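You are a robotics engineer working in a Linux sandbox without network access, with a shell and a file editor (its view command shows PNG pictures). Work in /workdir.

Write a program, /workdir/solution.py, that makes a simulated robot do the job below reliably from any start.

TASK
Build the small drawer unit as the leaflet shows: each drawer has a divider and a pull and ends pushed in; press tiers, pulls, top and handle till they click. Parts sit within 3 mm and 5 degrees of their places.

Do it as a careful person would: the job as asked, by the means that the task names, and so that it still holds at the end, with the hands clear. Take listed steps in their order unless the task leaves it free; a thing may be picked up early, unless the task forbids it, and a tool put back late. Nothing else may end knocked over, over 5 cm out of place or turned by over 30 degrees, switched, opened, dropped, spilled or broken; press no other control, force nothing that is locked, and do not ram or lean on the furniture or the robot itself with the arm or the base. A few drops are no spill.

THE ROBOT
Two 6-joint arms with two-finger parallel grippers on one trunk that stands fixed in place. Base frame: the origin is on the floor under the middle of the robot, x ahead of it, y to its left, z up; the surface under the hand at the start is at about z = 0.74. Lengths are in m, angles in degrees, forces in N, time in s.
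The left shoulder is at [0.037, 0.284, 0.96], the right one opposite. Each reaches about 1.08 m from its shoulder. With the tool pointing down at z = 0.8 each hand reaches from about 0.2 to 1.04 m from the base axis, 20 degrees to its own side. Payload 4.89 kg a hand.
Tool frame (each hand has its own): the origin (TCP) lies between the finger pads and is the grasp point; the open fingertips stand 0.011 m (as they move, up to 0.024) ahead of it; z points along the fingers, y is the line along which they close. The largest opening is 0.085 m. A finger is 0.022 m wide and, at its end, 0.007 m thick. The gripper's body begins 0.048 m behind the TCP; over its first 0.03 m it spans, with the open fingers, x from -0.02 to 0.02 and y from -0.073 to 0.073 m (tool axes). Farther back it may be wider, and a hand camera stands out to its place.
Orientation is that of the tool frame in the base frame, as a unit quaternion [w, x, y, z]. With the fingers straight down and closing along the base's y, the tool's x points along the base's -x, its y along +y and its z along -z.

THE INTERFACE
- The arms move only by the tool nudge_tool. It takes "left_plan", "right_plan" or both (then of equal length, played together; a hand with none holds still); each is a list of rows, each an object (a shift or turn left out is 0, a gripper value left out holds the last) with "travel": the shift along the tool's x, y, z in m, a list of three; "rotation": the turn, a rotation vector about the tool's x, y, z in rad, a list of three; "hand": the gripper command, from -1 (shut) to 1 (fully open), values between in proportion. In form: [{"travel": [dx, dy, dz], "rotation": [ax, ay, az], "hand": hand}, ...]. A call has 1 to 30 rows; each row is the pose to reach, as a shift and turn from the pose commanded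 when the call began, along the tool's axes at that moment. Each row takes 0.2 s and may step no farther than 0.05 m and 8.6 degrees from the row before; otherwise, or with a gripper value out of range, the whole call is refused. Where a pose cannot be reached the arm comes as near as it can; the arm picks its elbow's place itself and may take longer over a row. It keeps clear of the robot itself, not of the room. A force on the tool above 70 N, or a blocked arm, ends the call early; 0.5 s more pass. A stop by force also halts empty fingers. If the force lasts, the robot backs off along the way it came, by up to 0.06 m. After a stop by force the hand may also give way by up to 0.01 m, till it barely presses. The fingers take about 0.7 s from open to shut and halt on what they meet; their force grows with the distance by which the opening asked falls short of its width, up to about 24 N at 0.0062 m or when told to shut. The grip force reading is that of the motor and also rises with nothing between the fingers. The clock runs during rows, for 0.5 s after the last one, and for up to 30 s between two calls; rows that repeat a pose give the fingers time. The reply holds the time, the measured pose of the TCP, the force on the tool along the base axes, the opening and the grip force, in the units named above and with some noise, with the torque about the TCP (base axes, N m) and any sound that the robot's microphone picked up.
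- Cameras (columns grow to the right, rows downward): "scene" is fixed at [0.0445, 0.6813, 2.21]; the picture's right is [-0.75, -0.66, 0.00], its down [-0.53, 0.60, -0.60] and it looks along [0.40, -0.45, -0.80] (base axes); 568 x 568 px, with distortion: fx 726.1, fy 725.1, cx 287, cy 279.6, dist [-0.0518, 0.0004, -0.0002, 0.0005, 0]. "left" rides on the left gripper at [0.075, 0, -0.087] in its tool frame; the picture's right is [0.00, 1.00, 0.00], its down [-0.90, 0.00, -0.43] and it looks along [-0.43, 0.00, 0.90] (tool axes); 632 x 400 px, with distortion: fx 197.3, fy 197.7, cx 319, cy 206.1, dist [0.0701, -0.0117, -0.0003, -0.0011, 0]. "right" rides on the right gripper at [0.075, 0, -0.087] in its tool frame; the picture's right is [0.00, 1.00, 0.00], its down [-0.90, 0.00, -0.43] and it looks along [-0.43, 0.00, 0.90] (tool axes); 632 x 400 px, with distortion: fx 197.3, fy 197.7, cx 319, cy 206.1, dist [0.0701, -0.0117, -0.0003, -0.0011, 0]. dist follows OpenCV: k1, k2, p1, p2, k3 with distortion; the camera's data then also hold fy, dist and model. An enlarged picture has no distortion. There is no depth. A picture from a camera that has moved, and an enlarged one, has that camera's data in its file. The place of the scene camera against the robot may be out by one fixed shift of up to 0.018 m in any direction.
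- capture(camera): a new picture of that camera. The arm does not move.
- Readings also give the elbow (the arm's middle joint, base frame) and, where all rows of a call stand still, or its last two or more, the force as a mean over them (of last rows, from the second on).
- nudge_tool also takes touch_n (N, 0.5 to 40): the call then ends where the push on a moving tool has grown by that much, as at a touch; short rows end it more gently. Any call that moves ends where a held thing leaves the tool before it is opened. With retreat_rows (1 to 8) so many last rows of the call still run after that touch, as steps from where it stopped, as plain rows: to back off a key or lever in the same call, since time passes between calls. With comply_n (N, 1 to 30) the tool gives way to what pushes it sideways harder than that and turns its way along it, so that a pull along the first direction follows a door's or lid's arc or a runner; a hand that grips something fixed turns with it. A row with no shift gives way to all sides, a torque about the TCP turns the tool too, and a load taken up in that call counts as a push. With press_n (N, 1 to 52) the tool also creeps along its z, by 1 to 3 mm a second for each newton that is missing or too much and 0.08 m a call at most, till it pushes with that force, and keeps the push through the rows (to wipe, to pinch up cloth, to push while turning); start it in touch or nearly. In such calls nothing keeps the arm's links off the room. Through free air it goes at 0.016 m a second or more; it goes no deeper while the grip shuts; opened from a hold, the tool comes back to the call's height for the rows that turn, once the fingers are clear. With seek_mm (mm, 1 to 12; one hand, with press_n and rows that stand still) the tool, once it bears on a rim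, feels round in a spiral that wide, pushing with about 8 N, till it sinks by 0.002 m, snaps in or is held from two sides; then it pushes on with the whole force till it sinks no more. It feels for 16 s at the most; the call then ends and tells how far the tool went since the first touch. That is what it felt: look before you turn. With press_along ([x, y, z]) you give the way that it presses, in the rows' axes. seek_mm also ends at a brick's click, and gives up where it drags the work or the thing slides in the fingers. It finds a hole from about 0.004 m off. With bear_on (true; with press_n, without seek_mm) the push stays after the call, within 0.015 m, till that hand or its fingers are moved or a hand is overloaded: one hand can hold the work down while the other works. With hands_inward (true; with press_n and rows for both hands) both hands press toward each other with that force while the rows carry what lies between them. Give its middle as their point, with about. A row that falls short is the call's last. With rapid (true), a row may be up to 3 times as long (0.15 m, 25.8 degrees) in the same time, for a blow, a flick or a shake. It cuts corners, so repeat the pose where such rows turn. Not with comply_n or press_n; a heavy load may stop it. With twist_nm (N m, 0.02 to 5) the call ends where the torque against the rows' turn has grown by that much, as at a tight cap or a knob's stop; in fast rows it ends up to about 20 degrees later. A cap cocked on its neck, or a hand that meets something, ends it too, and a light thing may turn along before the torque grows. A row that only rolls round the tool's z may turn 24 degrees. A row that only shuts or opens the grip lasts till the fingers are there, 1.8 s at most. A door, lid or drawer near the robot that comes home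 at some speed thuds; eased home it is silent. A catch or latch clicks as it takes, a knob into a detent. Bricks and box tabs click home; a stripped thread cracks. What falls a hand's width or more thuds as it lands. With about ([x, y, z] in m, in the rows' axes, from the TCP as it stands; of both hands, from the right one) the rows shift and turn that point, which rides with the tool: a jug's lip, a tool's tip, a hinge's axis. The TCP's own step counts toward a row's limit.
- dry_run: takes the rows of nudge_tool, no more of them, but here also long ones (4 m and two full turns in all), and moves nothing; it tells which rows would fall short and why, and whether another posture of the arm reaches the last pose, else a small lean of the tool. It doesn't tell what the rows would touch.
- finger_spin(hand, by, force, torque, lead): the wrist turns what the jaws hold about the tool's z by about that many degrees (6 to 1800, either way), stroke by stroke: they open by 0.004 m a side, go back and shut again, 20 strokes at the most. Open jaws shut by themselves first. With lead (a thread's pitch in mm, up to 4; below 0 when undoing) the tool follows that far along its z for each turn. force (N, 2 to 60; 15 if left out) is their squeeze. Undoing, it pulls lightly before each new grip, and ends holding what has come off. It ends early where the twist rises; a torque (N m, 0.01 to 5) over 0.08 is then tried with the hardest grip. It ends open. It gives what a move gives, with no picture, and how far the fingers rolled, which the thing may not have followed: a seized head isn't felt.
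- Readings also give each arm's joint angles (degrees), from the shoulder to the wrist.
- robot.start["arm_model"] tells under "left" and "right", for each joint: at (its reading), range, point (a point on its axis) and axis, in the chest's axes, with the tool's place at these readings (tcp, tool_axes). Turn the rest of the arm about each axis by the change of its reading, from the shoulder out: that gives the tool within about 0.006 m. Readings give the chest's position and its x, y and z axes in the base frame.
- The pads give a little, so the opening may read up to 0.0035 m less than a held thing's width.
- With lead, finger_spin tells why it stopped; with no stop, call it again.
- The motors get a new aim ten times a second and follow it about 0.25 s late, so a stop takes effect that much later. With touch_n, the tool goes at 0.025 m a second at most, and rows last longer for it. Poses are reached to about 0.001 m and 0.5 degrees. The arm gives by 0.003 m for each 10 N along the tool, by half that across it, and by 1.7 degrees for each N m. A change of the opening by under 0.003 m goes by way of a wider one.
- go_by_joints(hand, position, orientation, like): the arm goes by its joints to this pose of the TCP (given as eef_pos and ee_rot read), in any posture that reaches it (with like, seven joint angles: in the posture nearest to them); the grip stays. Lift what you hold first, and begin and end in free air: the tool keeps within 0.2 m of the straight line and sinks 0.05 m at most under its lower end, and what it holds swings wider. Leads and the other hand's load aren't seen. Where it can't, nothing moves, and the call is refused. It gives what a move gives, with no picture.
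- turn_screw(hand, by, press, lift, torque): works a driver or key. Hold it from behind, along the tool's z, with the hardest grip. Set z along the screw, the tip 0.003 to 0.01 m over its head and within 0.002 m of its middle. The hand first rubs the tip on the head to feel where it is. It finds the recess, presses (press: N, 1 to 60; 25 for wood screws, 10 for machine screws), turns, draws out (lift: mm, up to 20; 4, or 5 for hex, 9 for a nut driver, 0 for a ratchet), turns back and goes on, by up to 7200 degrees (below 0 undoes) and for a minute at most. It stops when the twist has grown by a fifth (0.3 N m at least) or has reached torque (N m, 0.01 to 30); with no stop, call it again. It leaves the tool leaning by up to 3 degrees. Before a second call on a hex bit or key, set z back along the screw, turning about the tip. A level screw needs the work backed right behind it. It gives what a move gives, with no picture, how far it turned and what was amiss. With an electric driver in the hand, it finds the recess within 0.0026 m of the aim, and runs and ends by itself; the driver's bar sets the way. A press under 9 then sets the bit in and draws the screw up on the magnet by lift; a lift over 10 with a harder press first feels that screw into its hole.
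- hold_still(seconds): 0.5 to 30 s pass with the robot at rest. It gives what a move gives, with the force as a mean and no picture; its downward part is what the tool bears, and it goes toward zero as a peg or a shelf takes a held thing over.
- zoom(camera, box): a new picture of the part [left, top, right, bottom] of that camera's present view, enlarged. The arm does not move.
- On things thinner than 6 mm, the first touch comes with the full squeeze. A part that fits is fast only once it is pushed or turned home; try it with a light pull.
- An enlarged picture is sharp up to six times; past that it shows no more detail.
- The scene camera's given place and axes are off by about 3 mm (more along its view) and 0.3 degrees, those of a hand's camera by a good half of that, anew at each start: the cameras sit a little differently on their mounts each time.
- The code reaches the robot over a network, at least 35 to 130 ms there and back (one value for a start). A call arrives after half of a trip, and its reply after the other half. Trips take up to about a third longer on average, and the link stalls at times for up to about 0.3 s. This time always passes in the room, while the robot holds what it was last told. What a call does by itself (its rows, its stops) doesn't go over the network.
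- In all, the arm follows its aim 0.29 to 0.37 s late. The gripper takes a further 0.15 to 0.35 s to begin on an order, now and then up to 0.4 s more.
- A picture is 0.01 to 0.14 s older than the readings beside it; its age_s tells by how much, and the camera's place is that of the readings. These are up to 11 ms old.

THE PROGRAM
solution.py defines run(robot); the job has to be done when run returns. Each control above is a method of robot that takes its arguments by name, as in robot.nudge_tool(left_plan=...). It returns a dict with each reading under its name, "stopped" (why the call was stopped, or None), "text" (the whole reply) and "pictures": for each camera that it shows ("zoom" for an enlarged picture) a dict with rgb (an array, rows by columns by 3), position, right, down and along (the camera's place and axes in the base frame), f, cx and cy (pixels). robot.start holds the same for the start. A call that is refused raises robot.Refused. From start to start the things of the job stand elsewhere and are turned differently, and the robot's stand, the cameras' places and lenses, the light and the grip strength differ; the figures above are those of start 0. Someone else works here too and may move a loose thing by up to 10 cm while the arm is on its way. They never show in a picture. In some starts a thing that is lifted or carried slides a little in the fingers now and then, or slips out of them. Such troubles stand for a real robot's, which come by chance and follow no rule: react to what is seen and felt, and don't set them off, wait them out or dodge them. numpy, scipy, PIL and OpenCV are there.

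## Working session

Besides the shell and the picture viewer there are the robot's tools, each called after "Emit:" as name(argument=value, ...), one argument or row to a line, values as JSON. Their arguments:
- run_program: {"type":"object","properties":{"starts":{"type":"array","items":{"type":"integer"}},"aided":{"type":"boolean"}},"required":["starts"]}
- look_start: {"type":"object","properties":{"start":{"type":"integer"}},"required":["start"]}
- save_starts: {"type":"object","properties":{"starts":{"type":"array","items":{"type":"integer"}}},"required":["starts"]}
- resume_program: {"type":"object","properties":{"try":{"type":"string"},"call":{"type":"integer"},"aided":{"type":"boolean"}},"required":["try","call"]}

Start 0 reads:
clock: 0.0
left_eef_pos: [0.6469, 0.1828, 1.009]
left_ee_rot: [0.0, 0.0, 1.0, 0.0]
left_force: [0.0, 0.1, -0.3]
left_ft_torque: [-0.01, -0.01, 0.01]
left_opening: 0.0853
left_grip_force: 0.0
left_joint angles: [9.8, 19.6, 0.0, 86.7, 106.3, 90.0, 9.8]
left_elbow: [0.1974, 0.3885, 1.3602]
right_eef_pos: [0.6971, -0.3366, 1.0092]
right_ee_rot: [0.0, 0.0, 1.0, 0.0]
right_force: [-0.1, 0.4, 0.6]
right_ft_torque: [-0.03, -0.01, 0.0]
right_opening: 0.085
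right_grip_force: 0.1
right_joint angles: [-4.5, 20.8, 0.0, 84.8, 105.7, 90.0, -4.5]
right_elbow: [0.2112, -0.4233, 1.3582]
chest position: [0.0, 0.0, 0.96]
chest axes: [[1.0, -0.0004, 0.0], [0.0004, 1.0, 0.0], [0.0, 0.0, 1.0]]
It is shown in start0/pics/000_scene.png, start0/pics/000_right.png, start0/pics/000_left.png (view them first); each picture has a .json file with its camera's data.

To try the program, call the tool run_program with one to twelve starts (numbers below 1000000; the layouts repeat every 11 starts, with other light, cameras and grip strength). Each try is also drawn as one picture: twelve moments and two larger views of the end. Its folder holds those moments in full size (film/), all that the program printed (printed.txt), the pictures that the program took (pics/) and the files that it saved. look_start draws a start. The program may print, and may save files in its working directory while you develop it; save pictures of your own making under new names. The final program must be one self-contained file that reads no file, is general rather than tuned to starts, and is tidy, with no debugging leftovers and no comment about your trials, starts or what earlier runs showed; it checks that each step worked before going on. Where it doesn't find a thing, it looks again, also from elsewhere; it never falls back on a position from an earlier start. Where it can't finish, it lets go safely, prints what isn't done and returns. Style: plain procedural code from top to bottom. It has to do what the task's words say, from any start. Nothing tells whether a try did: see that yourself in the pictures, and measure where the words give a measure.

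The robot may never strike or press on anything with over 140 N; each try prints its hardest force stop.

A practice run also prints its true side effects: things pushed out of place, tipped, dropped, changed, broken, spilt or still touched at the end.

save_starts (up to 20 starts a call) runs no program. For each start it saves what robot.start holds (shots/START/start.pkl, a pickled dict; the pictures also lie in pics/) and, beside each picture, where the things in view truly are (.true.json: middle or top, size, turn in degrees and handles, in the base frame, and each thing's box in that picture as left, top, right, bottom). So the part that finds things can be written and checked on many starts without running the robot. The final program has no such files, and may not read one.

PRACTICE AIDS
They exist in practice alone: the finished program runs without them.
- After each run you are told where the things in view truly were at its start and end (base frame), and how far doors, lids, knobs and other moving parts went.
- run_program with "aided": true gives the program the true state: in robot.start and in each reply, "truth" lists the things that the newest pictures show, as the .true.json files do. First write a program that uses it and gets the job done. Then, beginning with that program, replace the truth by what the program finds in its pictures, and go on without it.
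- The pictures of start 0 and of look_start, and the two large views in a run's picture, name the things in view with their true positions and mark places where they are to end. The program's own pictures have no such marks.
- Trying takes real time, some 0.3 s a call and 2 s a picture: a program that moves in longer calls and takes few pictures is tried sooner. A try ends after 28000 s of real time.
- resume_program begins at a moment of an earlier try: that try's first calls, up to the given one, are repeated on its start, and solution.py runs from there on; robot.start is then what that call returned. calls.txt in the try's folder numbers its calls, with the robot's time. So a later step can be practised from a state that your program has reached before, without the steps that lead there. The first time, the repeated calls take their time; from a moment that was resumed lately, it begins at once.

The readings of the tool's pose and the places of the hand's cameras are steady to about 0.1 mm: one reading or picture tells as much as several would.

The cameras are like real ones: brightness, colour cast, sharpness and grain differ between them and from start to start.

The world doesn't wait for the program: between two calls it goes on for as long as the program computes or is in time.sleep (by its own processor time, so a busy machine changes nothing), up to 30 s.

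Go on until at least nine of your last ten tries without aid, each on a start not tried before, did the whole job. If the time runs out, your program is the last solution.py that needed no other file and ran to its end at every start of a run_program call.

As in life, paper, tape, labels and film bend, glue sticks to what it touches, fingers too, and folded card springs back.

```bash
cd /workdir; ls -laR . | head -50; cat start0/pics/*.json; nproc; free -g; python3 -V
```

```text
.:
total 16
drwxr-xr-x  4 agent agent 4096 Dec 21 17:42 .
drwxr-xr-x 22 root  root  4096 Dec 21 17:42 ..
drwxr-xr-x  2 agent agent 4096 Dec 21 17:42 pics
drwxr-xr-x  3 agent agent 4096 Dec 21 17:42 start0

./pics:
total 8
drwxr-xr-x 2 agent agent 4096 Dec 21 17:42 .
drwxr-xr-x 4 agent agent 4096 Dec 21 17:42 ..

./start0:
total 12
drwxr-xr-x 3 agent agent 4096 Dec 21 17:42 .
drwxr-xr-x 4 agent agent 4096 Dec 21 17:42 ..
drwxr-xr-x 2 agent agent 4096 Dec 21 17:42 pics

./start0/pics:
total 1080
drwxr-xr-x 2 agent agent   4096 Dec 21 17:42 .
drwxr-xr-x 3 agent agent   4096 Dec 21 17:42 ..
-rw-r--r-- 1 agent agent    277 Jan  1  1970 000_left.json
-rw-r--r-- 1 agent agent 313864 Jan  1  1970 000_left.png
-rw-r--r-- 1 agent agent    275 Jan  1  1970 000_right.json
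-rw-r--r-- 1 agent agent 330692 Jan  1  1970 000_right.png
-rw-r--r-- 1 agent agent    276 Jan  1  1970 000_scene.json
-rw-r--r-- 1 agent agent 437528 Jan  1  1970 000_scene.png
{"position": [0.5724, 0.1812, 1.0957], "right": [-0.0003, 1.0, -0.0021], "down": [0.9026, 0.0011, 0.4305], "along": [0.4305, -0.0017, -0.9026], "f": 197.3, "cx": 319.0, "cy": 206.1, "fy": 197.7, "dist": [0.0701, -0.0117, -0.0003, -0.0011, 0], "model": "radial", "age_s": 0.038}{"position": [0.6223, -0.3372, 1.0964], "right": [-0.0, 1.0, -0.0025], "down": [0.9025, 0.0011, 0.4306], "along": [0.4306, -0.0022, -0.9025], "f": 197.3, "cx": 319.0, "cy": 206.1, "fy": 197.7, "dist": [0.0701, -0.0117, -0.0003, -0.0011, 0], "model": "radial", "age_s": 0.037}{"position": [0.0445, 0.6813, 2.21], "right": [-0.7485, -0.6631, 0.0], "down": [-0.5321, 0.6005, -0.5969], "along": [0.3958, -0.4468, -0.8023], "f": 726.1, "cx": 287.0, "cy": 279.6, "fy": 725.1, "dist": [-0.0518, 0.0004, -0.0002, 0.0005, 0], "model": "radial", "age_s": 0.049}2
               total        used        free      shared  buff/cache   available
Mem:               3           0           3           0           0           3
Swap:              0           0           0
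Python 3.13.15
```

View /workdir/start0/pics/000_scene.png

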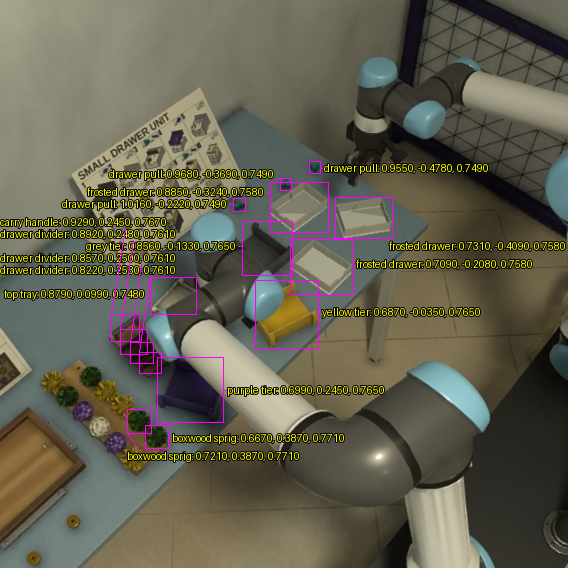

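View /workdir/start0/pics/000_right.png

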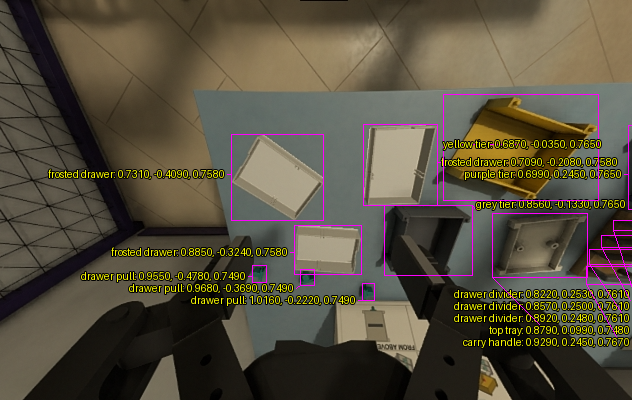

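View /workdir/start0/pics/000_left.png

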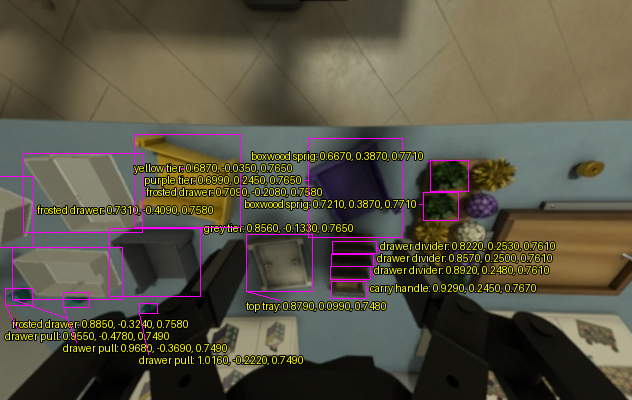

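Emit:
save_starts(
  starts=[0,1,2,3,4,5,6,7,8,9,10],
)

```text
shots/0: start.pkl, pics/000_scene.true.json, pics/000_right.true.json, pics/000_left.true.json
shots/1: start.pkl, pics/000_scene.true.json, pics/000_right.true.json, pics/000_left.true.json
shots/2: start.pkl, pics/000_scene.true.json, pics/000_right.true.json, pics/000_left.true.json
shots/3: start.pkl, pics/000_scene.true.json, pics/000_right.true.json, pics/000_left.true.json
shots/4: start.pkl, pics/000_scene.true.json, pics/000_right.true.json, pics/000_left.true.json
shots/5: start.pkl, pics/000_scene.true.json, pics/000_right.true.json, pics/000_left.true.json
shots/6: start.pkl, pics/000_scene.true.json, pics/000_right.true.json, pics/000_left.true.json
shots/7: start.pkl, pics/000_scene.true.json, pics/000_right.true.json, pics/000_left.true.json
shots/8: start.pkl, pics/000_scene.true.json, pics/000_right.true.json, pics/000_left.true.json
shots/9: start.pkl, pics/000_scene.true.json, pics/000_right.true.json, pics/000_left.true.json
shots/10: start.pkl, pics/000_scene.true.json, pics/000_right.true.json, pics/000_left.true.json
```

```bash
cd /workdir; ls -R shots/0; cat shots/0/pics/000_scene.true.json; python3 -c "
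import pickle
d=pickle.load(open('shots/0/start.pkl','rb'))
for k,v in d.items():
    if k=='pictures':
        for c,p in v.items(): print(c,{a:(b if a!='rgb' else b.shape) for a,b in p.items()})
    else: print(k,':',v)
"; pip list 2>/dev/null
```

```text
shots/0:
pics
start.pkl

shots/0/pics:
000_left.json
000_left.png
000_left.true.json
000_right.json
000_right.png
000_right.true.json
000_scene.json
000_scene.png
000_scene.true.json
{"time_s": 0.0, "things": [{"name": "grey tier", "centre": [0.856, -0.133, 0.765], "size": [0.116, 0.13, 0.05], "yaw": 89.0, "tilt": 0, "foot_top_z": [0.74, 0.79], "box": [242, 221, 292, 275]}, {"name": "frosted drawer", "centre": [0.709, -0.208, 0.758], "size": [0.09, 0.126, 0.036], "yaw": -89.0, "tilt": 0, "foot_top_z": [0.74, 0.776], "box": [290, 239, 352, 295]}, {"name": "drawer divider", "centre": [0.822, 0.253, 0.761], "size": [0.084, 0.003, 0.03], "yaw": -94.0, "tilt": 0, "foot_top_z": [0.746, 0.776], "box": [139, 352, 161, 373]}, {"name": "frosted drawer", "centre": [0.731, -0.409, 0.758], "size": [0.09, 0.126, 0.036], "yaw": -36.0, "tilt": 0, "foot_top_z": [0.74, 0.776], "box": [335, 197, 392, 238]}, {"name": "drawer divider", "centre": [0.857, 0.25, 0.761], "size": [0.084, 0.003, 0.03], "yaw": -94.0, "tilt": 0, "foot_top_z": [0.746, 0.776], "box": [130, 342, 153, 363]}, {"name": "frosted drawer", "centre": [0.885, -0.324, 0.758], "size": [0.09, 0.126, 0.036], "yaw": 175.0, "tilt": 0, "foot_top_z": [0.74, 0.776], "box": [270, 182, 328, 232]}, {"name": "drawer divider", "centre": [0.892, 0.248, 0.761], "size": [0.084, 0.003, 0.03], "yaw": -94.0, "tilt": 0, "foot_top_z": [0.746, 0.776], "box": [120, 329, 147, 354]}, {"name": "purple tier", "centre": [0.699, 0.245, 0.765], "size": [0.116, 0.13, 0.05], "yaw": 116.0, "tilt": 0, "foot_top_z":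 [0.74, 0.79], "box": [157, 357, 223, 422]}, {"name": "yellow tier", "centre": [0.687, -0.035, 0.765], "size": [0.116, 0.13, 0.05], "yaw": -18.0, "tilt": 0, "foot_top_z": [0.74, 0.79], "box": [255, 280, 318, 348]}, {"name": "top tray", "centre": [0.879, 0.099, 0.748], "size": [0.116, 0.13, 0.016], "yaw": 98.0, "tilt": 0, "foot_top_z": [0.74, 0.756], "box": [151, 277, 196, 314]}, {"name": "carry handle", "centre": [0.929, 0.245, 0.767], "size": [0.073, 0.012, 0.041], "yaw": -94.0, "tilt": 0, "foot_top_z": [0.747, 0.788], "box": [111, 314, 139, 341]}, {"name": "drawer pull", "centre": [0.955, -0.478, 0.749], "size": [0.032, 0.024, 0.018], "yaw": -18.0, "tilt": 0, "foot_top_z": [0.74, 0.758], "box": [309, 161, 320, 173]}, {"name": "drawer pull", "centre": [0.968, -0.369, 0.749], "size": [0.032, 0.024, 0.018], "yaw": -72.0, "tilt": 0, "foot_top_z": [0.74, 0.758], "box": [280, 178, 291, 190]}, {"name": "drawer pull", "centre": [1.016, -0.222, 0.749], "size": [0.032, 0.024, 0.018], "yaw": -178.0, "tilt": 0, "foot_top_z": [0.74, 0.758], "box": [233, 198, 245, 211]}, {"name": "boxwood sprig", "centre": [0.667, 0.387, 0.771], "size": [0.043, 0.043, 0.055], "yaw": -90.0, "tilt": 0, "foot_top_z": [0.744, 0.799], "box": [145, 425, 168, 448]}, {"name": "boxwood sprig", "centre": [0.721, 0.387, 0.771], "size": [0.043, 0.043, 0.055], "yaw": -90.0, "tilt": 0, "foot_top_z": [0.744, 0.799], "box": [127, 409, 151, 433]}]}stopped : None
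text : clock: 0.0
left_eef_pos: [0.6469, 0.1828, 1.009]
left_ee_rot: [0.0, 0.0, 1.0, 0.0]
left_force: [0.0, 0.1, -0.3]
left_ft_torque: [-0.01, -0.01, 0.01]
left_opening: 0.0853
left_grip_force: 0.0
left_joint angles: [9.8, 19.6, 0.0, 86.7, 106.3, 90.0, 9.8]
left_elbow: [0.1974, 0.3885, 1.3602]
right_eef_pos: [0.6971, -0.3366, 1.0092]
right_ee_rot: [0.0, 0.0, 1.0, 0.0]
right_force: [-0.1, 0.4, 0.6]
right_ft_torque: [-0.03, -0.01, 0.0]
right_opening: 0.085
right_grip_force: 0.1
right_joint angles: [-4.5, 20.8, 0.0, 84.8, 105.7, 90.0, -4.5]
right_elbow: [0.2112, -0.4233, 1.3582]
chest position: [0.0, 0.0, 0.96]
chest axes: [[1.0, -0.0004, 0.0], [0.0004, 1.0, 0.0], [0.0, 0.0, 1.0]]
clock : 0.0
left_eef_pos : [0.6469, 0.1828, 1.009]
left_ee_rot : [0.0, 0.0, 1.0, 0.0]
left_force : [0.0, 0.1, -0.3]
left_ft_torque : [-0.01, -0.01, 0.01]
left_opening : 0.0853
left_grip_force : 0.0
left_joint angles : [9.8, 19.6, 0.0, 86.7, 106.3, 90.0, 9.8]
left_elbow : [0.1974, 0.3885, 1.3602]
right_eef_pos : [0.6971, -0.3366, 1.0092]
right_ee_rot : [0.0, 0.0, 1.0, 0.0]
right_force : [-0.1, 0.4, 0.6]
right_ft_torque : [-0.03, -0.01, 0.0]
right_opening : 0.085
right_grip_force : 0.1
right_joint angles : [-4.5, 20.8, 0.0, 84.8, 105.7, 90.0, -4.5]
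right_elbow : [0.2112, -0.4233, 1.3582]
chest position : [0.0, 0.0, 0.96]
chest axes : [[1.0, -0.0004, 0.0], [0.0004, 1.0, 0.0], [0.0, 0.0, 1.0]]
scene {'position': array([0.0445, 0.6813, 2.21  ]), 'right': array([-0.7485, -0.6631,  0.    ]), 'down': array([-0.5321,  0.6005, -0.5969]), 'along': array([ 0.3958, -0.4468, -0.8023]), 'f': 726.1, 'cx': 287.0, 'cy': 279.6, 'fy': 725.1, 'dist': array([-0.0518,  0.0004, -0.0002,  0.0005,  0.    ]), 'model': 'radial', 'age_s': 0.049, 'rgb': (568, 568, 3)}
right {'position': array([ 0.6223, -0.3372,  1.0964]), 'right': array([-0.    ,  1.    , -0.0025]), 'down': array([0.9025, 0.0011, 0.4306]), 'along': array([ 0.4306, -0.0022, -0.9025]), 'f': 197.3, 'cx': 319.0, 'cy': 206.1, 'fy': 197.7, 'dist': array([ 0.0701, -0.0117, -0.0003, -0.0011,  0.    ]), 'model': 'radial', 'age_s': 0.037, 'rgb': (400, 632, 3)}
left {'position': array([0.5724, 0.1812, 1.0957]), 'right': array([-3.0e-04,  1.0e+00, -2.1e-03]), 'down': array([0.9026, 0.0011, 0.4305]), 'along': array([ 0.4305, -0.0017, -0.9026]), 'f': 197.3, 'cx': 319.0, 'cy': 206.1, 'fy': 197.7, 'dist': array([ 0.0701, -0.0117, -0.0003, -0.0011,  0.    ]), 'model': 'radial', 'age_s': 0.038, 'rgb': (400, 632, 3)}
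arm_model : {'left': {'at': [9.78, 19.57, 0.0, 86.69, 106.26, 90.0, 9.76], 'range': [[-170.0, 170.0], [-95.0, 112.0], [0.0, 0.0], [2.0, 164.0], [-66.0, 273.0], [-170.0, 170.0], [-175.0, 175.0]], 'point': [[0.06, 0.42, 0.0], [0.0366, 0.284, 0.0], [0.0366, 0.284, 0.0], [0.1991, 0.3889, 0.4005], [0.5699, 0.325, 0.2907], [0.5484, 0.1998, 0.2907], [0.6469, 0.1828, 0.1907]], 'axis': [[0.0, 0.0, -1.0], [0.1699, 0.9855, 0.0], [0.0, 0.0, 0.0], [0.1699, 0.9855, 0.0], [-0.1699, -0.9855, 0.0], [0.9855, -0.1699, 0.0], [0.0, 0.0001, 1.0]], 'slides': [False, False, False, False, False, False, False], 'tcp': [0.6469, 0.1828, 0.0487], 'tool_axes': [[-1.0, 0.0004, 0.0], [0.0004, 1.0, -0.0001], [0.0, -0.0001, -1.0]]}, 'right': {'at': [-4.54, 20.82, 0.0, 84.85, 105.68, 90.01, -4.52], 'range': [[-170.0, 170.0], [-95.0, 112.0], [0.0, 0.0], [2.0, 164.0], [-66.0, 273.0], [-170.0, 170.0], [-175.0, 175.0]], 'point': [[0.06, -0.42, 0.0], [0.0709, -0.2824, 0.0], [0.0709, -0.2824, 0.0], [0.2112, -0.425, 0.3972], [0.5874, -0.4549, 0.2914], [0.5975, -0.3283, 0.2914], [0.6971, -0.3362, 0.1914]], 'axis': [[0.0, 0.0, 1.0], [0.0792, 0.9969, 0.0], [0.0, 0.0, 0.0], [0.0792, 0.9969, 0.0], [-0.0792, -0.9969, 0.0], [-0.9969, 0.0792, -0.0001], [0.0001, -0.0002, -1.0]], 'slides': [False, False, False, False, False, False, False], 'tcp': [0.6972, -0.3362, 0.0493], 'tool_axes': [[-1.0, 0.0004, -0.0001], [0.0004, 1.0, -0.0002], [0.0001, -0.0002, -1.0]]}}
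```

```bash
cd /workdir; mkdir -p tmp; python3 -c "
from PIL import Image
import numpy as np
ims=[Image.open(f'shots/{i}/pics/000_scene.png') for i in range(11)]
for k in range(2):
  W=Image.new('RGB',(568*3,568*2))
  for j,im in enumerate(ims[k*6:k*6+6]): W.paste(im,(568*(j%3),568*(j//3)))
  W.save(f'tmp/sc{k}.png')
"; python3 -c "import cv2,scipy,numpy;print(cv2.__version__,scipy.__version__,numpy.__version__)"
```

```text
4.12.0 1.16.1 2.3.5
```

View /workdir/tmp/sc0.png

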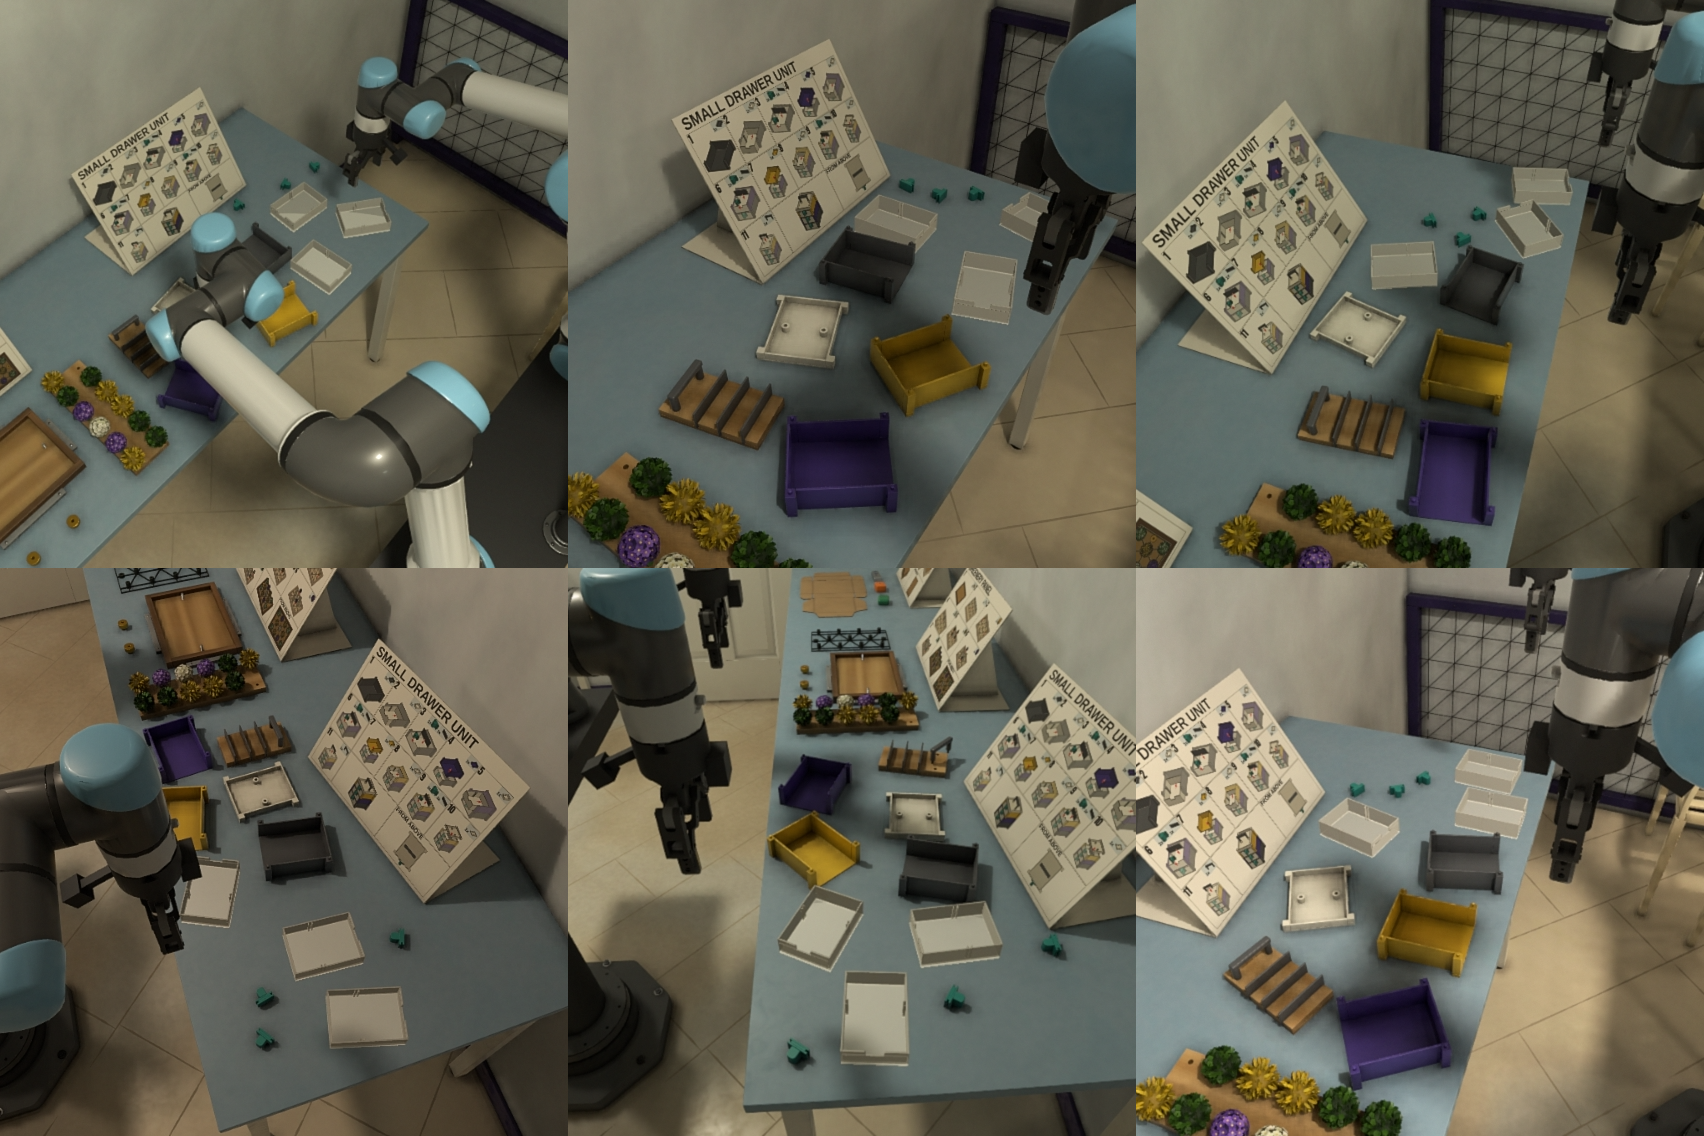

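View /workdir/tmp/sc1.png

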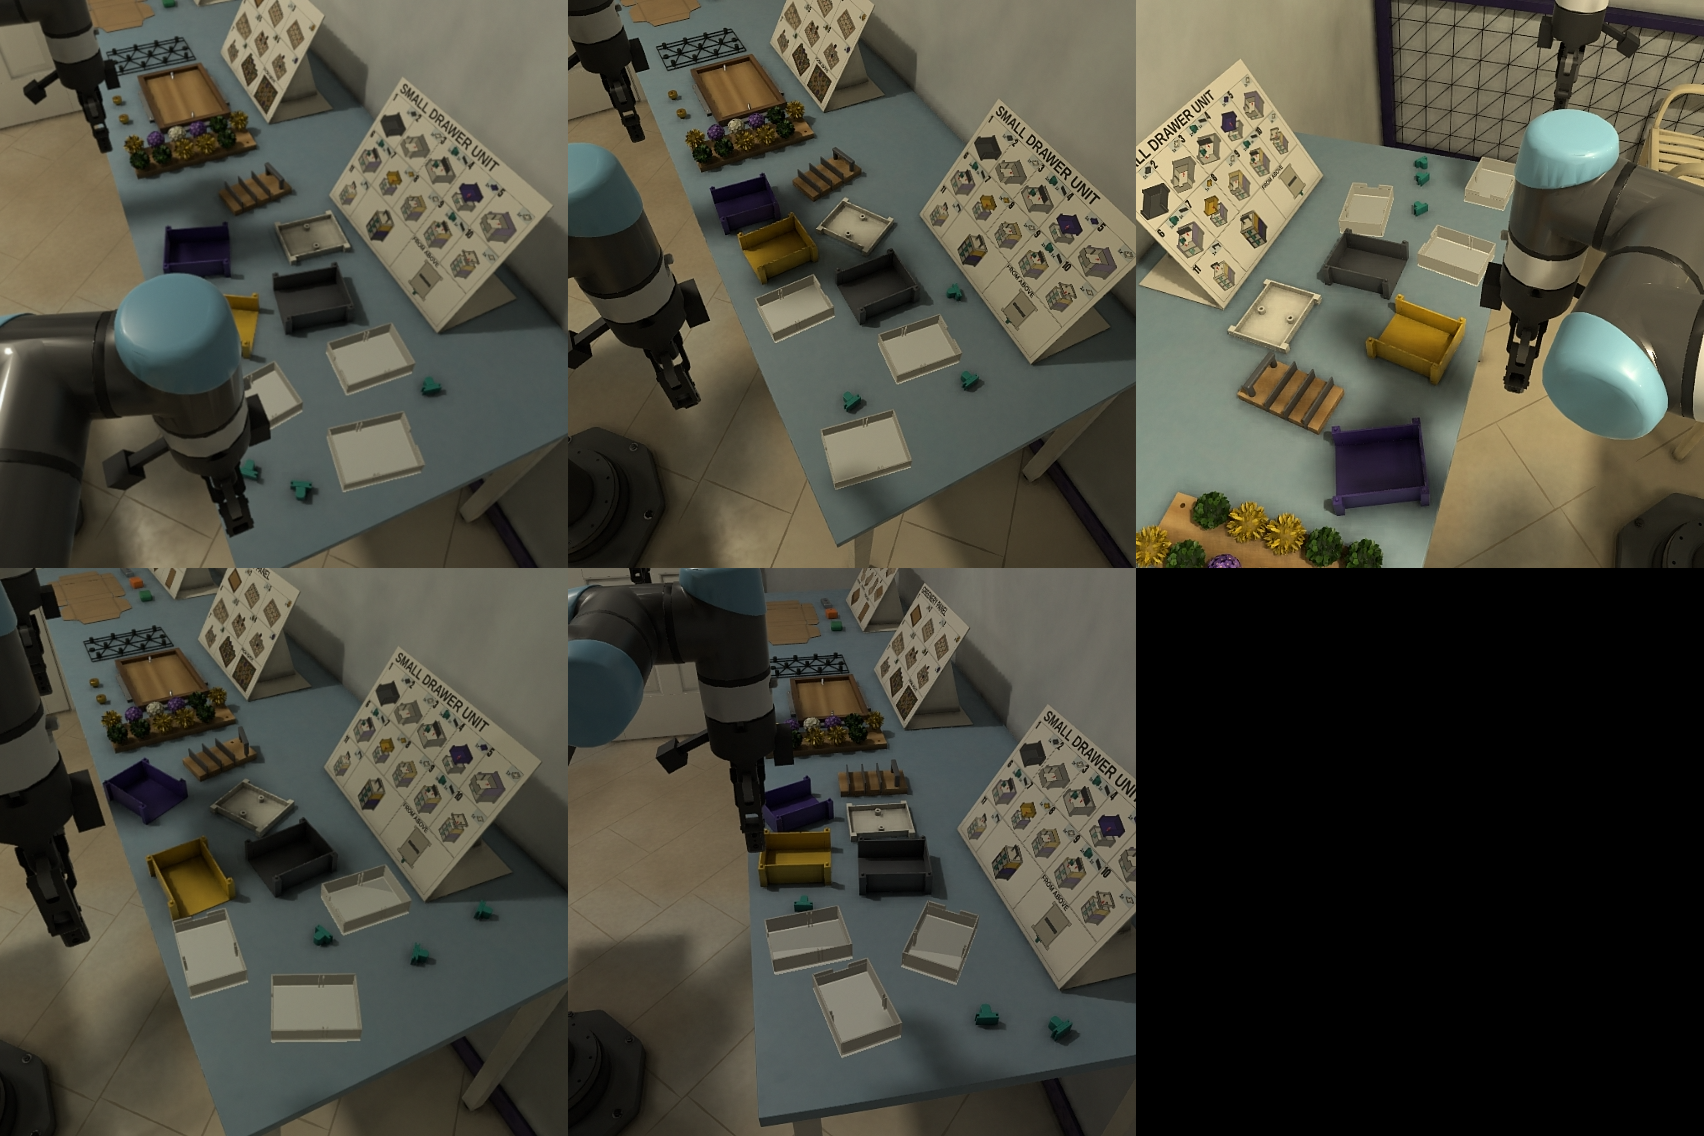

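```bash
cd /workdir; python3 -c "
import json,pickle
for i in range(11):
    d=pickle.load(open(f'shots/{i}/start.pkl','rb'))
    print('START',i,d['left_eef_pos'],d['right_eef_pos'],d['chest position'],d['chest axes'][0],'scene',d['pictures']['scene']['position'],d['pictures']['scene']['f'],d['pictures']['left']['f'],d['pictures']['left']['rgb'].shape)
    seen={}
    for c in ['scene','left','right']:
        for t in json.load(open(f'shots/{i}/pics/000_{c}.true.json'))['things']:
            seen[(t['name'],tuple(t['centre']))]=t
    print('   ','; '.join(f\"{k[0].split()[0][:4]+k[0].split()[1][:3]} {k[1][0]:.3f},{k[1][1]:.3f} {t['yaw']:.0f}\" for k,t in sorted(seen.items()) if 'box' not in k[0]))
"
```

```text
START 0 [0.6469, 0.1828, 1.009] [0.6971, -0.3366, 1.0092] [0.0, 0.0, 0.96] [1.0, -0.0004, 0.0] scene [0.0445 0.6813 2.21  ] 726.1 197.3 (400, 632, 3)
    carrhan 0.929,0.245 -94; drawdiv 0.822,0.253 -94; drawdiv 0.857,0.250 -94; drawdiv 0.892,0.248 -94; drawpul 0.955,-0.478 -18; drawpul 0.968,-0.369 -72; drawpul 1.016,-0.222 -178; frosdra 0.709,-0.208 -89; frosdra 0.731,-0.409 -36; frosdra 0.885,-0.324 175; greytie 0.856,-0.133 89; purptie 0.699,0.245 116; toptra 0.879,0.099 98; yelltie 0.687,-0.035 -18
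START 1 [0.5459, 0.1274, 1.0795] [0.4918, -0.3687, 1.0375] [0.0, 0.0, 0.9601] [1.0, 0.0, 0.0] scene [0.4565 0.5918 1.4301] 629.5 197.3 (400, 632, 3)
    carrhan 0.959,0.257 -76; drawdiv 0.855,0.232 -76; drawdiv 0.889,0.240 -76; drawdiv 0.923,0.249 -76; drawpul 0.863,-0.435 165; drawpul 0.923,-0.393 91; drawpul 0.991,-0.393 -9; frosdra 0.710,-0.410 78; frosdra 0.718,-0.180 -161; frosdra 0.934,-0.249 -87; greytie 0.909,-0.115 -79; purptie 0.719,0.232 -52; toptra 0.908,0.062 25; yelltie 0.711,0.026 -32
START 2 [0.6018, 0.1242, 1.0611] [0.6478, -0.2935, 1.0217] [0.0, -0.0, 0.96] [1.0, -0.0004, 0.0] scene [0.6887 0.595  1.5166] 544.3 197.3 (400, 632, 3)
    carrhan 0.974,0.246 -83; drawdiv 0.868,0.234 -83; drawdiv 0.903,0.238 -83; drawdiv 0.938,0.242 -83; drawpul 0.866,-0.311 149; drawpul 0.879,-0.226 53; drawpul 0.960,-0.258 125; frosdra 0.752,-0.449 -74; frosdra 0.752,-0.294 40; frosdra 0.964,-0.106 113; greytie 0.803,-0.103 172; purptie 0.748,0.268 -168; toptra 0.989,0.061 -100; yelltie 0.778,0.096 -86
START 3 [0.4093, 0.5725, 1.0987] [0.6214, -0.3112, 1.0869] [-0.0001, -0.0003, 0.9602] [1.0, -0.0004, 0.0] scene [ 0.6576 -0.6623  1.7462] 591.1 197.3 (400, 632, 3)
    carrhan 0.929,0.214 -89; drawdiv 0.822,0.212 -89; drawdiv 0.857,0.212 -89; drawdiv 0.892,0.213 -89; drawpul 0.703,-0.417 -56; drawpul 0.726,-0.344 -167; drawpul 0.991,-0.318 -114; frosdra 0.692,-0.124 155; frosdra 0.855,-0.294 87; frosdra 0.879,-0.438 74; greytie 0.873,-0.080 -99; purptie 0.710,0.240 5; thumnut 0.667,0.620 180; toptra 0.852,0.081 92; yellgra 0.667,0.453 -90; yelltie 0.671,0.056 -15
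START 4 [0.5357, 0.1649, 1.0449] [0.5691, -0.3356, 1.0298] [-0.0001, -0.0, 0.96] [1.0, 0.0, 0.0] scene [ 0.7271 -0.8167  1.4436] 545.7 197.3 (400, 632, 3)
    carrhan 0.981,0.221 -136; drawdiv 0.867,0.235 -105; drawdiv 0.901,0.226 -105; drawdiv 0.935,0.217 -105; drawpul 0.664,-0.466 -36; drawpul 0.898,-0.396 56; drawpul 1.066,-0.310 -92; frosdra 0.705,-0.255 -28; frosdra 0.777,-0.422 -6; frosdra 0.916,-0.283 -86; greytie 0.915,-0.142 -105; purptie 0.698,0.131 -22; toptra 0.895,0.028 173; yelltie 0.692,-0.075 39
START 5 [0.5311, 0.1793, 1.0765] [0.6562, -0.3455, 1.0883] [-0.0001, -0.0, 0.9601] [1.0, 0.0, 0.0] scene [0.5354 0.6377 1.4351] 567.0 197.3 (400, 632, 3)
    carrhan 0.942,0.220 -109; drawdiv 0.840,0.255 -109; drawdiv 0.874,0.244 -109; drawdiv 0.907,0.232 -109; drawpul 0.857,-0.347 -113; drawpul 0.897,-0.282 -148; drawpul 0.986,-0.263 68; frosdra 0.689,-0.264 -91; frosdra 0.730,-0.409 -93; frosdra 0.922,-0.136 -104; greytie 0.701,-0.099 -75; purptie 0.702,0.262 124; toptra 0.917,0.053 27; yelltie 0.711,0.077 -88
START 6 [0.6027, 0.1915, 1.0041] [0.6168, -0.4606, 0.9894] [-0.0001, -0.0001, 0.9603] [1.0, -0.0004, 0.0] scene [ 0.6078 -0.6629  1.5374] 518.3 197.3 (400, 632, 3)
    carrhan 0.944,0.221 -80; drawdiv 0.838,0.203 -80; drawdiv 0.873,0.209 -80; drawdiv 0.907,0.215 -80; drawpul 0.661,-0.384 141; drawpul 0.722,-0.445 -28; drawpul 0.996,-0.368 169; frosdra 0.708,-0.289 -81; frosdra 0.851,-0.435 81; frosdra 0.923,-0.285 -93; greytie 0.883,-0.127 -99; purptie 0.715,0.070 73; toptra 0.953,0.031 -95; yelltie 0.702,-0.115 61
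START 7 [0.5447, 0.1324, 1.0833] [0.4978, -0.3273, 1.0504] [-0.0002, -0.0, 0.9599] [1.0, 0.0, 0.0] scene [ 0.555  -0.6756  1.5869] 517.5 197.3 (400, 632, 3)
    carrhan 0.969,0.225 -75; drawdiv 0.866,0.197 -75; drawdiv 0.900,0.206 -75; drawdiv 0.934,0.215 -75; drawpul 0.715,-0.331 -167; drawpul 0.921,-0.388 -170; drawpul 1.001,-0.216 -104; frosdra 0.699,-0.423 -100; frosdra 0.702,-0.116 92; frosdra 0.872,-0.300 84; greytie 0.868,-0.141 -90; purptie 0.709,0.198 -94; toptra 0.908,0.035 32; yelltie 0.728,0.040 -86
START 8 [0.5812, 0.1215, 0.993] [0.5972, -0.3541, 1.0598] [0.0001, -0.0001, 0.9598] [1.0, -0.0004, 0.0] scene [0.5857 0.514  1.5256] 557.2 197.3 (400, 632, 3)
    carrhan 0.971,0.118 -99; drawdiv 0.865,0.134 -99; drawdiv 0.900,0.129 -99; drawdiv 0.935,0.124 -99; drawpul 0.850,-0.369 53; drawpul 0.874,-0.470 69; drawpul 0.885,-0.524 -125; frosdra 0.713,-0.485 174; frosdra 0.737,-0.243 80; frosdra 0.952,-0.325 8; greytie 0.896,-0.171 -91; purptie 0.742,0.206 113; toptra 1.015,-0.016 -5; yelltie 0.754,-0.026 80
START 9 [0.5524, 0.0962, 1.0917] [0.5232, -0.3724, 1.0918] [0.0, -0.0, 0.9599] [1.0, -0.0004, 0.0] scene [ 0.5781 -0.7408  1.4686] 537.1 197.3 (400, 632, 3)
    carrhan 0.924,0.238 -100; drawdiv 0.810,0.227 -79; drawdiv 0.844,0.233 -79; drawdiv 0.879,0.240 -79; drawpul 0.844,-0.300 -72; drawpul 0.972,-0.399 47; drawpul 1.123,-0.372 34; frosdra 0.668,-0.256 174; frosdra 0.775,-0.413 -114; frosdra 0.947,-0.266 -93; greytie 0.873,-0.124 -85; purptie 0.678,0.179 26; toptra 0.867,0.050 -151; yelltie 0.688,-0.097 4
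START 10 [0.4141, 0.5654, 1.1046] [0.6344, -0.3067, 1.0426] [0.0, -0.0001, 0.9599] [1.0, -0.0004, 0.0] scene [ 0.664  -0.8916  1.4574] 580.8 197.3 (400, 632, 3)
    carrhan 0.937,0.203 -95; drawdiv 0.830,0.212 -95; drawdiv 0.865,0.209 -95; drawdiv 0.900,0.206 -95; drawpul 0.693,-0.160 168; drawpul 0.930,-0.434 172; drawpul 1.024,-0.472 -156; frosdra 0.690,-0.252 -84; frosdra 0.745,-0.392 -168; frosdra 0.903,-0.292 147; greytie 0.866,-0.099 -98; purptie 0.700,0.127 111; thumnut 0.667,0.620 180; toptra 0.873,0.062 -95; yellgra 0.667,0.453 -90; yelltie 0.690,-0.045 83
```

```bash
cd /workdir; cat > solution.py <<'EOF'
import numpy as np
def run(robot):
    for box in ([95,30,335,290],[100,60,220,180],[190,35,310,155],[130,150,250,270],[210,110,330,230],
                [180,280,290,380],[240,215,360,315],[295,305,430,425],[205,400,340,530],[80,350,225,460],[325,165,420,215],[280,185,380,260],[375,240,460,335]):
        r=robot.zoom(camera="scene",box=box)
        print(r["text"][:200], r["pictures"].keys(), r["pictures"]["zoom"]["rgb"].shape)
EOF
```

```text
(no output)
```

Emit:
run_program(
  starts=[1],
  aided=true,
)

```text
start 1: the program ran to its end; ended at 2 s after 13 calls; force stops 0; side effects: none; picture: runs/002_start1/film.png
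truly, at the start (base frame, m): grey tier middle [0.909, -0.115, 0.765], turned -79.0 degrees; frosted drawer middle [0.718, -0.18, 0.758], turned -161.0 degrees; drawer divider middle [0.855, 0.232, 0.761], turned -76.0 degrees; frosted drawer middle [0.71, -0.41, 0.758], turned 78.0 degrees; drawer divider middle [0.889, 0.24, 0.761], turned -76.0 degrees; frosted drawer middle [0.934, -0.249, 0.758], turned -87.0 degrees; drawer divider middle [0.923, 0.249, 0.761], turned -76.0 degrees; purple tier middle [0.719, 0.232, 0.765], turned -52.0 degrees; yellow tier middle [0.711, 0.026, 0.765], turned -32.0 degrees; top tray middle [0.908, 0.062, 0.748], turned 25.0 degrees; carry handle middle [0.959, 0.257, 0.767], turned -76.0 degrees; drawer pull middle [0.923, -0.393, 0.749], turned 91.0 degrees; drawer pull middle [0.863, -0.435, 0.749], turned 165.0 degrees; drawer pull middle [0.991, -0.393, 0.749], turned -9.0 degrees; boxwood sprig middle [0.667, 0.387, 0.771], turned -90.0 degrees; boxwood sprig middle [0.721, 0.387, 0.771], turned -90.0 degrees
truly, at the end (base frame, m): grey tier middle [0.909, -0.115, 0.765], turned -79.0 degrees; frosted drawer middle [0.718, -0.18, 0.758], turned -161.0 degrees; drawer divider middle [0.855, 0.232, 0.761], turned -76.0 degrees; frosted drawer middle [0.71, -0.41, 0.758], turned 78.0 degrees; drawer divider middle [0.889, 0.24, 0.761], turned -76.0 degrees; frosted drawer middle [0.934, -0.249, 0.758], turned -87.0 degrees; drawer divider middle [0.923, 0.249, 0.761], turned -76.0 degrees; purple tier middle [0.719, 0.232, 0.765], turned -52.0 degrees; yellow tier middle [0.711, 0.026, 0.765], turned -32.0 degrees; top tray middle [0.908, 0.062, 0.748], turned 25.0 degrees; carry handle middle [0.959, 0.257, 0.767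], turned -76.0 degrees; drawer pull middle [0.923, -0.393, 0.749], turned 91.0 degrees; drawer pull middle [0.863, -0.435, 0.749], turned 165.0 degrees; drawer pull middle [0.991, -0.393, 0.749], turned -9.0 degrees; boxwood sprig middle [0.667, 0.387, 0.771], turned -90.0 degrees; boxwood sprig middle [0.721, 0.387, 0.771], turned -90.0 degrees
2.15 times; it has an f, cx and cy of its own dict_keys(['zoom']) (568, 568, 3)
4.64 times; it has an f, cx and cy of its own dict_keys(['zoom']) (568, 568, 3)
4.65 times; it has an f, cx and cy of its own dict_keys(['zoom']) (568, 568, 3)
4.70 times; it has an f, cx and cy of its own dict_keys(['zoom']) (568, 568, 3)
4.70 times; it has an f, cx and cy of its own dict_keys(['zoom']) (568, 568, 3)
5.15 times; it has an f, cx and cy of its own dict_keys(['zoom']) (568, 568, 3)
4.73 times; it has an f, cx and cy of its own dict_keys(['zoom']) (568, 568, 3)
4.18 times; it has an f, cx and cy of its own dict_keys(['zoom']) (568, 568, 3)
4.17 times; it has an f, cx and cy of its own dict_keys(['zoom']) (568, 568, 3)
3.86 times; it has an f, cx and cy of its own dict_keys(['zoom']) (568, 568, 3)
5.95 times; it has an f, cx and cy of its own dict_keys(['zoom']) (568, 568, 3)
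5.66 times; it has an f, cx and cy of its own dict_keys(['zoom']) (568, 568, 3)
5.95 times; it has an f, cx and cy of its own dict_keys(['zoom']) (568, 568, 3)
```

```bash
cd /workdir; ls runs/002_start1 runs/002_start1/pics runs/002_start1/film; cat runs/002_start1/calls.txt | head; cat > tmp/mont.py <<'EOF'
import sys
from PIL import Image
out=sys.argv[1]; n=int(sys.argv[2]); fs=sys.argv[3:]
ims=[Image.open(f).convert('RGB') for f in fs]
w=max(i.width for i in ims); h=max(i.height for i in ims)
W=Image.new('RGB',(w*n,h*((len(ims)+n-1)//n)))
for j,im in enumerate(ims): W.paste(im,(w*(j%n),h*(j//n)))
W.save(out)
EOF
P=runs/002_start1/pics; Z=($(ls $P/*zoom*.png)); python3 tmp/mont.py tmp/a.png 2 ${Z[@]:1:4}; python3 tmp/mont.py tmp/b.png 3 ${Z[@]:5:8} ${Z[0]}
```

```text
runs/002_start1:
calls.txt
film
film.png
pics
printed.txt
solution.py

runs/002_start1/film:
00_0s.png
01_0s.png
02_0s.png
03_0s.png
04_0s.png
05_0s.png
06_2s.png
07_2s.png
08_2s.png
09_2s.png
10_2s.png
11_2s.png

runs/002_start1/pics:
000_left.json
000_left.png
000_right.json
000_right.png
000_scene.json
000_scene.png
001_zoom.json
001_zoom.png
002_zoom.json
002_zoom.png
003_zoom.json
003_zoom.png
004_zoom.json
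004_zoom.png
005_zoom.json
005_zoom.png
006_zoom.json
006_zoom.png
007_zoom.json
007_zoom.png
008_zoom.json
008_zoom.png
009_zoom.json
009_zoom.png
010_zoom.json
010_zoom.png
011_zoom.json
011_zoom.png
012_zoom.json
012_zoom.png
013_zoom.json
013_zoom.png
1 0.1 s zoom
2 0.3 s zoom
3 0.4 s zoom
4 0.6 s zoom
5 0.7 s zoom
6 0.9 s zoom
7 1.0 s zoom
8 1.1 s zoom
9 1.3 s zoom
10 1.4 s zoom
```

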